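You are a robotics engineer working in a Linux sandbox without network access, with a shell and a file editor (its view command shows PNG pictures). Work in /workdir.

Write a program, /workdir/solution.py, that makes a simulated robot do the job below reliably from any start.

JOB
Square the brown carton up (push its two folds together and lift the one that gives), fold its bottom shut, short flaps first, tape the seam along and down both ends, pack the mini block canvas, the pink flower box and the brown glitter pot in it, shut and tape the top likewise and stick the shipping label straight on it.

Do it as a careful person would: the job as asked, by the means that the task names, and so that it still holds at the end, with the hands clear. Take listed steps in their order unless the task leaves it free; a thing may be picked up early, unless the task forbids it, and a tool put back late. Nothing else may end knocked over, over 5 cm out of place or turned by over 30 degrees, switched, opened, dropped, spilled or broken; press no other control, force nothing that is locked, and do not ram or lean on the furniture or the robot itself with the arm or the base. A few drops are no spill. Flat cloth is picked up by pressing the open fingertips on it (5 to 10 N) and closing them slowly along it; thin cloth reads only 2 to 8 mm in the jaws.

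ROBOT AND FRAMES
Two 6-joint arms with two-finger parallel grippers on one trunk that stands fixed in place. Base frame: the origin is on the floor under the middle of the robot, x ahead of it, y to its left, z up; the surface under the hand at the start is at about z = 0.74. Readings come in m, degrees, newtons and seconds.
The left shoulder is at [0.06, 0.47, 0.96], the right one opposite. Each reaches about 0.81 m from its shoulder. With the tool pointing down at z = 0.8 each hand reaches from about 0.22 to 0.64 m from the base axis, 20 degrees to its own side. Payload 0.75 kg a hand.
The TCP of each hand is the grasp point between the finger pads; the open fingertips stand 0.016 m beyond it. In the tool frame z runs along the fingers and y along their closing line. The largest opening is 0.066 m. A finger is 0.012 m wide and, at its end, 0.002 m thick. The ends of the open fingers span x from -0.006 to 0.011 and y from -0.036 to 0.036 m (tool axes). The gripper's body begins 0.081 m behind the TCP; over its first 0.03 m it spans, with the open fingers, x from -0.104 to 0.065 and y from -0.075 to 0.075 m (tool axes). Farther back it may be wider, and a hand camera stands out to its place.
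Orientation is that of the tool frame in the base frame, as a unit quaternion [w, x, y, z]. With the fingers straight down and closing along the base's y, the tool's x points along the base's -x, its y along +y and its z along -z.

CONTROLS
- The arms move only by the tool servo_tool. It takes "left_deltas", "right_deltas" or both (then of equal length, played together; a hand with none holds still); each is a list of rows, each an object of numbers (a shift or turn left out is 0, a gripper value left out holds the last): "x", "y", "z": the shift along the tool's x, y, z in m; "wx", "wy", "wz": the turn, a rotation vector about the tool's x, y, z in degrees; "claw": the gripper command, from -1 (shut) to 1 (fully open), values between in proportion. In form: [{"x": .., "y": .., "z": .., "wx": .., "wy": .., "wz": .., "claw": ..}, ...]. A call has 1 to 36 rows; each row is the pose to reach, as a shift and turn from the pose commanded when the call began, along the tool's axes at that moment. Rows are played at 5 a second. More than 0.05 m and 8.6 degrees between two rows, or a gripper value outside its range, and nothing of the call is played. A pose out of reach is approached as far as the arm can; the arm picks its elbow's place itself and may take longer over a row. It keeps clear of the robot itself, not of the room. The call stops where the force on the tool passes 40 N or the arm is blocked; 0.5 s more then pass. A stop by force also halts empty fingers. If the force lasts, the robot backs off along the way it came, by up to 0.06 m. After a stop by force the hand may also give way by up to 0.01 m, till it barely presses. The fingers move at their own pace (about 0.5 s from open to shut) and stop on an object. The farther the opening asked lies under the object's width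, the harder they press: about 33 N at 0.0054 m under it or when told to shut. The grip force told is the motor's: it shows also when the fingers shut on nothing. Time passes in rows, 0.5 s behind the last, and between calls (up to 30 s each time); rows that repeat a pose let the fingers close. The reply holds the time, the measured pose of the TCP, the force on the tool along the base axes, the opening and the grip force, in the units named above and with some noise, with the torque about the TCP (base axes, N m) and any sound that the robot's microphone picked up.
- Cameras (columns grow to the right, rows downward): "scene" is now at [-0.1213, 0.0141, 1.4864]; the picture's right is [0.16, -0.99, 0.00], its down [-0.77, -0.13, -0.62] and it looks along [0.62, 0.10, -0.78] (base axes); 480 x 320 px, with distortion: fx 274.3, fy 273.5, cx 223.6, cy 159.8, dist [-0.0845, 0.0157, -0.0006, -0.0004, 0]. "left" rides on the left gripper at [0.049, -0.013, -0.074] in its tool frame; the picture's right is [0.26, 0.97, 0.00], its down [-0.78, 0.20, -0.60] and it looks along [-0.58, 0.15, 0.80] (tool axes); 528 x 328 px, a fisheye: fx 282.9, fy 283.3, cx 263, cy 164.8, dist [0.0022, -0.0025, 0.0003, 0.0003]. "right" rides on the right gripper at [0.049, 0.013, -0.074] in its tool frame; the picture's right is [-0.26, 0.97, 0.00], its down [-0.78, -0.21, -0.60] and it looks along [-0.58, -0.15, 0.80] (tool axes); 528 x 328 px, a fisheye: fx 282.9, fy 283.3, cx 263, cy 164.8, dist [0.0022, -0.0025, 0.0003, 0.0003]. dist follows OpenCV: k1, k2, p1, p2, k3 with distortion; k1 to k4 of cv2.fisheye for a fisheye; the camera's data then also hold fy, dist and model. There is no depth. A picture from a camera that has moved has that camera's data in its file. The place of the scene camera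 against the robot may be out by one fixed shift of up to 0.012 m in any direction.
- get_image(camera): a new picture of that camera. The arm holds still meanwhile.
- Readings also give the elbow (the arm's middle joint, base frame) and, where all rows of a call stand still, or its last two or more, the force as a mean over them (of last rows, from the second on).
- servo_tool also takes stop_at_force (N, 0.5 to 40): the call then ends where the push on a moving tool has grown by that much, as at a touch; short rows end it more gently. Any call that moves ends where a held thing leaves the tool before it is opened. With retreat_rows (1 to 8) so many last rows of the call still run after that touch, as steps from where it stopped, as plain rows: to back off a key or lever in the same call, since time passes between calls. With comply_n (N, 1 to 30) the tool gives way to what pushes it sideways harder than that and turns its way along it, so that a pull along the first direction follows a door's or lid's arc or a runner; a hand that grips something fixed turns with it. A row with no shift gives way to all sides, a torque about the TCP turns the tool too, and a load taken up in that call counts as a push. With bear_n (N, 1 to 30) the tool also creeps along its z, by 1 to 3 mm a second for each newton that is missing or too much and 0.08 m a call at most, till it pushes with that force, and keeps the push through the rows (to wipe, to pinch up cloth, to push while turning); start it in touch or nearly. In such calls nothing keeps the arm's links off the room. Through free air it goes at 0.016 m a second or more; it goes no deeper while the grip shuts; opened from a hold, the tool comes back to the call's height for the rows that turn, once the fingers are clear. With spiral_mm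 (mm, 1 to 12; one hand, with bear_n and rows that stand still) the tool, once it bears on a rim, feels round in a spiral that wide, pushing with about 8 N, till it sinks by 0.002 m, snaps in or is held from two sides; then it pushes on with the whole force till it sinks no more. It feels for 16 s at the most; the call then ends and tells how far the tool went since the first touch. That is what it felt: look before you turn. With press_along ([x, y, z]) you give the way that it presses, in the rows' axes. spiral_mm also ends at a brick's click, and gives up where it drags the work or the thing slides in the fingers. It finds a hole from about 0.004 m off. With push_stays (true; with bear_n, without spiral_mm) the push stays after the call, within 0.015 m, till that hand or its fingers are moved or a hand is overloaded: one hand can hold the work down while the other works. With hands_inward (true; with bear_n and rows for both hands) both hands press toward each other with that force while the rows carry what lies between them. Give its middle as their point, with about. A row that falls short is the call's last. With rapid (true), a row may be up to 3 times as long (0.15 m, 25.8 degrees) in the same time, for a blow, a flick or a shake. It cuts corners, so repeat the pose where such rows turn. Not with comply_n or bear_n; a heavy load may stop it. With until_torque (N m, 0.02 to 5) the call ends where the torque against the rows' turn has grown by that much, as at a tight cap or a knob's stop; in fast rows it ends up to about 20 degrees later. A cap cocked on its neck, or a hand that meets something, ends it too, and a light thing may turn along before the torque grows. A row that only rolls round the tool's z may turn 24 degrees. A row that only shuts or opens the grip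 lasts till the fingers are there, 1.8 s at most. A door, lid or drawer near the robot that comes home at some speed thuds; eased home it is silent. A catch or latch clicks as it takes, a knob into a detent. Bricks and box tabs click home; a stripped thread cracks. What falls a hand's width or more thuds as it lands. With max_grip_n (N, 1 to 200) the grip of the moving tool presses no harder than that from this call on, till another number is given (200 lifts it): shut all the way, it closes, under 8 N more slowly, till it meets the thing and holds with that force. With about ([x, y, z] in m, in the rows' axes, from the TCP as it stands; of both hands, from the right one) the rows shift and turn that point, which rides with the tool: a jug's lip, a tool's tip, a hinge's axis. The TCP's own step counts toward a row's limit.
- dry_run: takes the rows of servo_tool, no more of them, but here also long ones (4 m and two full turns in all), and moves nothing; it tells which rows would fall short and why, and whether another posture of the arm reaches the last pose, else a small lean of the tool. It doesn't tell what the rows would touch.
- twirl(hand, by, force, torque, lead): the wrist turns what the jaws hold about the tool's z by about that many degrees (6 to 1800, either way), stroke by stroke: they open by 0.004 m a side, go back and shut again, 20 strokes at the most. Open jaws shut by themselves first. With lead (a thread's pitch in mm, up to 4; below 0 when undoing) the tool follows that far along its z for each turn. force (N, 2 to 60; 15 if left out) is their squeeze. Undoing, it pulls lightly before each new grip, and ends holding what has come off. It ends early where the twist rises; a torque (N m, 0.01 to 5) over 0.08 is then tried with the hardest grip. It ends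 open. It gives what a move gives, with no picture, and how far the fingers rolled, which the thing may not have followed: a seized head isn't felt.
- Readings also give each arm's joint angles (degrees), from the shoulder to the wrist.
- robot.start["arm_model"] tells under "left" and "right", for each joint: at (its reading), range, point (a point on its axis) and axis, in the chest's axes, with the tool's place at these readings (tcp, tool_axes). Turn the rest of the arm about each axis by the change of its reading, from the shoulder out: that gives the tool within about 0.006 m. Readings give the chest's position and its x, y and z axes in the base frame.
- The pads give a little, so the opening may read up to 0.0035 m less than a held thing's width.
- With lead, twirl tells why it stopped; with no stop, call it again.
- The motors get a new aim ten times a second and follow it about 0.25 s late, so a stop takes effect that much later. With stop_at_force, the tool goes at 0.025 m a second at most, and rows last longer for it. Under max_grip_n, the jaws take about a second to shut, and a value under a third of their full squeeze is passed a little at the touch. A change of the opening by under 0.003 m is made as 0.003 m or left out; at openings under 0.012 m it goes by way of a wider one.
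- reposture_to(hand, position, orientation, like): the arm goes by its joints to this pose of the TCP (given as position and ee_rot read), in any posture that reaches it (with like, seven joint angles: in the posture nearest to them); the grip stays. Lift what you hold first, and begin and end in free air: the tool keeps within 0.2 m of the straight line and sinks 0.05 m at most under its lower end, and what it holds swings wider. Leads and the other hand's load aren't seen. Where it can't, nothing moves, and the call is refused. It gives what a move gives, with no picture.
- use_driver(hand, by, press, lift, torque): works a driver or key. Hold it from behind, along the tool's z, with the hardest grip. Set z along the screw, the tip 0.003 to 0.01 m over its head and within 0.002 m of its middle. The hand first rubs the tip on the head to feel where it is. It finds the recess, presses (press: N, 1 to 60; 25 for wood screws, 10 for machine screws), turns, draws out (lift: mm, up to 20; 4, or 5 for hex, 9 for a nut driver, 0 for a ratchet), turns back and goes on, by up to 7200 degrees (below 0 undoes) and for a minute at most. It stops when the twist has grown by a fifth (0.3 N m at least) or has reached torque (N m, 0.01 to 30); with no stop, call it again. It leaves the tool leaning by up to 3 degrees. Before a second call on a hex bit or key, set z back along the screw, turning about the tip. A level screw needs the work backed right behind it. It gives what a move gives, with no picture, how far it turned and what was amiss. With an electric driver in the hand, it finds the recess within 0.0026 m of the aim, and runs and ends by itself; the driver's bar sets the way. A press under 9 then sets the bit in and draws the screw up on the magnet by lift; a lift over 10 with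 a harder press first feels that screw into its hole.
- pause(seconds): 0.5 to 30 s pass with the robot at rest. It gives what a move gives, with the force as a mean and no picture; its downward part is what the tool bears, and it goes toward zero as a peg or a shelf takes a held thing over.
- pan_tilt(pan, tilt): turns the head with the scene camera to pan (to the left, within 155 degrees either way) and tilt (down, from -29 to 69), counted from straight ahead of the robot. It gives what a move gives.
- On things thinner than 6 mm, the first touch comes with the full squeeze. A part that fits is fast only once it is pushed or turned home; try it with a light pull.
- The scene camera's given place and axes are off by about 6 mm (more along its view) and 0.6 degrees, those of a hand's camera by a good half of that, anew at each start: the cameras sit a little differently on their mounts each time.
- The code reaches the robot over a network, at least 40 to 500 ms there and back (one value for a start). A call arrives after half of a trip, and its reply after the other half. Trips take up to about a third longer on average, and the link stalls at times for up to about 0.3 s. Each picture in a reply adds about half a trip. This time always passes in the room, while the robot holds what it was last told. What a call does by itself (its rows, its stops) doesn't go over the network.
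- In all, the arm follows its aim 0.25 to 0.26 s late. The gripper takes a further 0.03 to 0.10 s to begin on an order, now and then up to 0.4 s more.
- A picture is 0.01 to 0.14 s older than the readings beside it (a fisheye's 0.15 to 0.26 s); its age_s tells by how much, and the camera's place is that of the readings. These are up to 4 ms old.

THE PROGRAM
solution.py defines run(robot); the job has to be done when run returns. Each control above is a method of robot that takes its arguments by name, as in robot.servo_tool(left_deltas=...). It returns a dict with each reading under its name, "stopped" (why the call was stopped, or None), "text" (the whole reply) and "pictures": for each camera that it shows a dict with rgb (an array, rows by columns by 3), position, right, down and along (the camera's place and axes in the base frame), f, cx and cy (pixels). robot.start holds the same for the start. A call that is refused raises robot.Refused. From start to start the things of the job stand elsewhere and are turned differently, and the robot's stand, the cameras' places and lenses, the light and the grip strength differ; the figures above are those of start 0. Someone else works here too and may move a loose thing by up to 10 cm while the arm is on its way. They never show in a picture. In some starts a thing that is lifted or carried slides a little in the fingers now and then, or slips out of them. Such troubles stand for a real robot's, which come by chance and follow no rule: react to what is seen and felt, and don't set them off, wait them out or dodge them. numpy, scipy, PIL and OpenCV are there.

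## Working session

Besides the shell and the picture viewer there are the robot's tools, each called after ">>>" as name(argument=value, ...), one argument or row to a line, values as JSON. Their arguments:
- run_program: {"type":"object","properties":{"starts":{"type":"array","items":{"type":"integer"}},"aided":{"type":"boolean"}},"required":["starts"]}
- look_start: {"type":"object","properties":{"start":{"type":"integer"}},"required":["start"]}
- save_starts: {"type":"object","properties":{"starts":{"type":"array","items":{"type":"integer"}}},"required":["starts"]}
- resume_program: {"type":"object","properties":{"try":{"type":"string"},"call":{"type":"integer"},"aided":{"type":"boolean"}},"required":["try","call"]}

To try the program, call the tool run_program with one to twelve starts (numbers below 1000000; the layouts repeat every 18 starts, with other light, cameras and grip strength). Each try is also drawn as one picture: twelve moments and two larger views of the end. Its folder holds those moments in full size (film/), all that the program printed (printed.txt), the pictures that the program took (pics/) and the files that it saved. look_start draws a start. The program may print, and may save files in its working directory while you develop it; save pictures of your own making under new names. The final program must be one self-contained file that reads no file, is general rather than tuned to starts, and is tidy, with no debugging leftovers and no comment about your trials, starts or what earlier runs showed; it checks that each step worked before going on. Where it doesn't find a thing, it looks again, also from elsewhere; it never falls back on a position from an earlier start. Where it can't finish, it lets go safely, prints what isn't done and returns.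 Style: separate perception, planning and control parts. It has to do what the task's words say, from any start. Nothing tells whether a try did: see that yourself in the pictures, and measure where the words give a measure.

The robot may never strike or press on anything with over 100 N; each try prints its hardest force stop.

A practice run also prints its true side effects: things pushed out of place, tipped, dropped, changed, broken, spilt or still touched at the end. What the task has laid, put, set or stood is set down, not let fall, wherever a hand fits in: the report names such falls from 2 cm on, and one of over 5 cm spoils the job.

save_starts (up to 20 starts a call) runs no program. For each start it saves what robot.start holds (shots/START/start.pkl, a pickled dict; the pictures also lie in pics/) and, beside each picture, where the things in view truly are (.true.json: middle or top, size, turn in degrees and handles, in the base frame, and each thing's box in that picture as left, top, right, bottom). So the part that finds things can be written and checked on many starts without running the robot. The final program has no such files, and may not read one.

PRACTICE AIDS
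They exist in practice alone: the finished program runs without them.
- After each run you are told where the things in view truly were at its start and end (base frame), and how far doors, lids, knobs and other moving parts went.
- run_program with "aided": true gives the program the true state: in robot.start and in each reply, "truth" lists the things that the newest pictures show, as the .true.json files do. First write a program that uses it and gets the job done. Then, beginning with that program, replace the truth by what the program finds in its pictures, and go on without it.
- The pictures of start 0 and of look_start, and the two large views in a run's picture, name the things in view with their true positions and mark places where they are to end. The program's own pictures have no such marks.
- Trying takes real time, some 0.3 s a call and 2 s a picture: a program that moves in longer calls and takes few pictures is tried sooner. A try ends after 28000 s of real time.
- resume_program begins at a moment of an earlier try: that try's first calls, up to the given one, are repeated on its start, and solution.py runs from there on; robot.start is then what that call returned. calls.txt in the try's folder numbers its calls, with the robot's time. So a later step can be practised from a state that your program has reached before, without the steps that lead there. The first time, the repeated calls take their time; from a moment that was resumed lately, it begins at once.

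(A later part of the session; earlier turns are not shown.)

```bash
cd /workdir && ls && cat src/base.py
```

```text
__pycache__
an1.py
an2.py
an3.py
an4.py
an5.py
an6.py
build.sh
exp
fitc.py
fitj.py
lay.py
mont.py
pics
r3.py
r4.py
reach.py
reach2.py
runs
shots
show.sh
sim.py
solution.py
src
start0
t.sh
tools.py
v
import copy
import math
from collections import namedtuple
import numpy as np
import cv2
from scipy.spatial.transform import Rotation as Rot
from scipy.optimize import least_squares

HANDS = ("left", "right")
SIDE = {"left": 1.0, "right": -1.0}
X, Y, Z = np.eye(3)
ZERO = np.zeros(3)
Pose = namedtuple("Pose", "p R claw push", defaults=(None, ZERO))


def vec(*a):
    return np.array(a, float)


def unit(v):
    v = np.asarray(v, float)
    return v / (np.linalg.norm(v) + 1e-12)


def rot(axis, deg):
    return cv2.Rodrigues(unit(axis) * math.radians(deg))[0]


def rotvec(R):
    return Rot.from_matrix(R).as_rotvec()


def from_rotvec(w):
    return cv2.Rodrigues(np.asarray(w, float))[0]


def wrap(deg, period=360.0):
    return (deg + period / 2) % period - period / 2


def heading(deg):
    return vec(math.cos(math.radians(deg)), math.sin(math.radians(deg)), 0)


def frame(z, y):
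    """Tool axes with the fingers along z, closing as nearly along y as they can."""
    z = unit(z)
    y = unit(np.asarray(y, float) - z * np.dot(y, z))
    return np.column_stack([np.cross(y, z), y, z])


def tool(yaw, lean=0.0, roll=0.0):
    """Fingers leaning from straight down towards the heading yaw, rolled about themselves."""
    return rot(Z, yaw) @ rot(Y, -lean) @ np.diag([-1.0, 1.0, -1.0]) @ rot(Z, roll)


def pieces(a, b, step, turn):
    """Into how many steps the way between two poses has to be split."""
    angle = math.degrees(np.linalg.norm(rotvec(a[1].T @ b[1])))
    return max(1, math.ceil(max(np.linalg.norm(b[0] - a[0]) / step, angle / turn) - 0.01))


def between(a, b, t):
    return a[0] + (b[0] - a[0]) * t, a[1] @ from_rotvec(rotvec(a[1].T @ b[1]) * t)


def shifted(pose, by):
    return pose._replace(p=pose.p + by, push=ZERO)


def claw_for(gap):
    return gap / 0.033 - 1


def bearing(v):
    return math.degrees(math.atan2(v[1], v[0]))


class Kin:
    """Kinematics of one arm; joints are waist, shoulder, elbow, forearm roll, wrist bend, wrist roll."""
    UPPER, FORE, HAND = vec(0.05955, 0, 0.3), 0.3, 0.1998
    LOW = vec(-175, -104, 2, -175, -105, -175)
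    HIGH = vec(175, 70, 178, 175, 126, 175)
    TOOL = np.array([[0, 0, 1.0], [0, 1, 0], [-1, 0, 0]])

    def __init__(self, hand):
        self.s = SIDE[hand]
        self.shoulder = vec(0.06, 0.47 * self.s, 0.96)

    def chain(self, q):
        s = self.s
        R0 = rot(Z, -s * q[0])
        R1 = R0 @ rot(Y, q[1])
        elbow = self.shoulder + R1 @ self.UPPER
        R2 = R1 @ rot(Y, q[2] - 90)
        wrist = elbow + R2[:, 0] * self.FORE
        R3 = R2 @ rot(X, -s * q[3])
        R4 = R3 @ rot(Y, q[4])
        R5 = R4 @ rot(X, -s * q[5])
        axes = [-s * Z, R0[:, 1], R0[:, 1], -s * R2[:, 0], R3[:, 1], -s * R4[:, 0]]
        points = [self.shoulder, self.shoulder, elbow, wrist, wrist, wrist]
        return wrist + R5[:, 0] * self.HAND, R5 @ self.TOOL, np.array(points), np.array(axes)

    def fk(self, q):
        return self.chain(q)[:2]

    def jacobian(self, q):
        p, _, points, axes = self.chain(q)
        return np.vstack([np.cross(axes, p - points).T, axes.T])

    def ik(self, p, R, near=None):
        """Joint angles for a pose, and by how many degrees they stay inside their ranges."""
        s = self.s
        w = p - R[:, 2] * self.HAND - self.shoulder
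        r, d, a = math.hypot(w[0], w[1]), np.linalg.norm(w), np.linalg.norm(self.UPPER)
        off = math.degrees(math.atan2(self.UPPER[0], self.UPPER[2]))
        c1 = (a * a + d * d - self.FORE ** 2) / (2 * a * d)
        c2 = (d * d - a * a - self.FORE ** 2) / (2 * a * self.FORE)
        q0 = -s * math.degrees(math.atan2(w[1], w[0]))
        q1 = math.degrees(math.atan2(r, w[2]) - math.acos(np.clip(c1, -1, 1))) - off
        q2 = math.degrees(math.acos(np.clip(c2, -1, 1))) + off
        M = (rot(Z, -s * q0) @ rot(Y, q1 + q2 - 90)).T @ R @ self.TOOL.T
        b = math.degrees(math.acos(np.clip(M[0, 0], -1, 1)))
        a3 = math.degrees(math.atan2(M[1, 0], -M[2, 0]))
        a5 = math.degrees(math.atan2(M[0, 1], M[0, 2]))
        options = [vec(q0, q1, q2, wrap(-s * a3 + k), b * (1 - k / 90), wrap(-s * a5 + k)) for k in (0, 180)]
        if near is None:
            q = min(options, key=lambda o: abs(o[3]))
        else:
            for o in options:
                o[[3, 5]] = near[[3, 5]] + wrap(o[[3, 5]] - near[[3, 5]])
            q = min(options, key=lambda o: np.abs(o - near).sum())
        return q, self.margin(q) - 500 * max(0.0, c2 - 1)

    def margin(self, q):
        return min((q - self.LOW).min(), (self.HIGH - q).min(), q[2] - 20)

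    def weight(self, q):
        """The torque of the arm's own weight on each joint."""
        p, _, points, axes = self.chain(q)
        links = [(0.8, (points[1] + points[2]) / 2, 2), (0.7, (points[2] + points[3]) / 2, 4), (0.9, (points[3] + p) / 2, 5)]
        return sum((np.cross(c - points, -9.81 * m * Z) * axes).sum(1) * (np.arange(6) < n) for m, c, n in links)


class View:
    """One picture with its lens and place."""

    def __init__(self, pic):
        self.rgb = np.asarray(pic["rgb"])
        self.p = np.array(pic["position"], float)
        u, _, vt = np.linalg.svd(np.column_stack([pic["right"], pic["down"], pic["along"]]))
        self.R = u @ vt
        self.f = vec(pic["f"], pic.get("fy", pic["f"]))
        self.c = vec(pic["cx"], pic["cy"])
        self.dist = np.array(pic.get("dist", np.zeros(5)), float)
        self.fisheye = pic.get("model") == "fisheye"

    def placed(self, p, R):
        view = copy.copy(self)
        view.p, view.R = p, R
        return view

    def moved(self, x):
        """The same picture with the camera shifted by x[:3] and turned by x[3:] (base axes)."""
        return self.placed(self.p + x[:3], from_rotvec(x[3:]) @ self.R)

    def on_hand(self, kin, q, offset, mount):
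        """The same picture from a hand whose joints and camera mount are off by so much."""
        (p0, R0), (p, R) = kin.fk(q), kin.fk(q + offset)
        return self.placed(p + R @ (R0.T @ (self.p - p0) + mount[:3]), R @ from_rotvec(mount[3:]) @ R0.T @ self.R)

    def project(self, P):
        P = np.asarray(P, float)
        c = (P.reshape(-1, 3) - self.p) @ self.R
        k = self.dist
        if self.fisheye:
            r = np.hypot(c[:, 0], c[:, 1]) + 1e-12
            t = np.arctan2(r, c[:, 2])
            t2 = t * t
            xy = c[:, :2] * (t * (1 + t2 * (k[0] + t2 * (k[1] + t2 * (k[2] + t2 * k[3])))) / r)[:, None]
        else:
            x, y = (c[:, :2] / np.maximum(c[:, 2:], 1e-3)).T
            r2 = np.minimum(x * x + y * y, 2.5)
            g = 1 + r2 * (k[0] + r2 * (k[1] + r2 * k[4]))
            xy = np.column_stack([x * g + 2 * k[2] * x * y + k[3] * (r2 + 2 * x * x),
                                  y * g + k[2] * (r2 + 2 * y * y) + 2 * k[3] * x * y])
        return (xy * self.f + self.c).reshape(P.shape[:-1] + (2,))

    def rays(self, uv):
        uv = np.asarray(uv, float)
        K = np.array([[self.f[0], 0, self.c[0]], [0, self.f[1], self.c[1]], [0, 0, 1]])
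        pts = uv.reshape(-1, 1, 2)
        undo = cv2.fisheye.undistortPoints if self.fisheye else cv2.undistortPoints
        xy = undo(pts, K, self.dist).reshape(-1, 2)
        d = np.column_stack([xy, np.ones(len(xy))]) @ self.R.T
        return (d / np.linalg.norm(d, axis=1, keepdims=True)).reshape(uv.shape[:-1] + (3,))

    def on_plane(self, uv, level, normal=Z):
        d = self.rays(uv)
        return self.p + d * ((level - self.p @ normal) / (d @ normal))[..., None]
```

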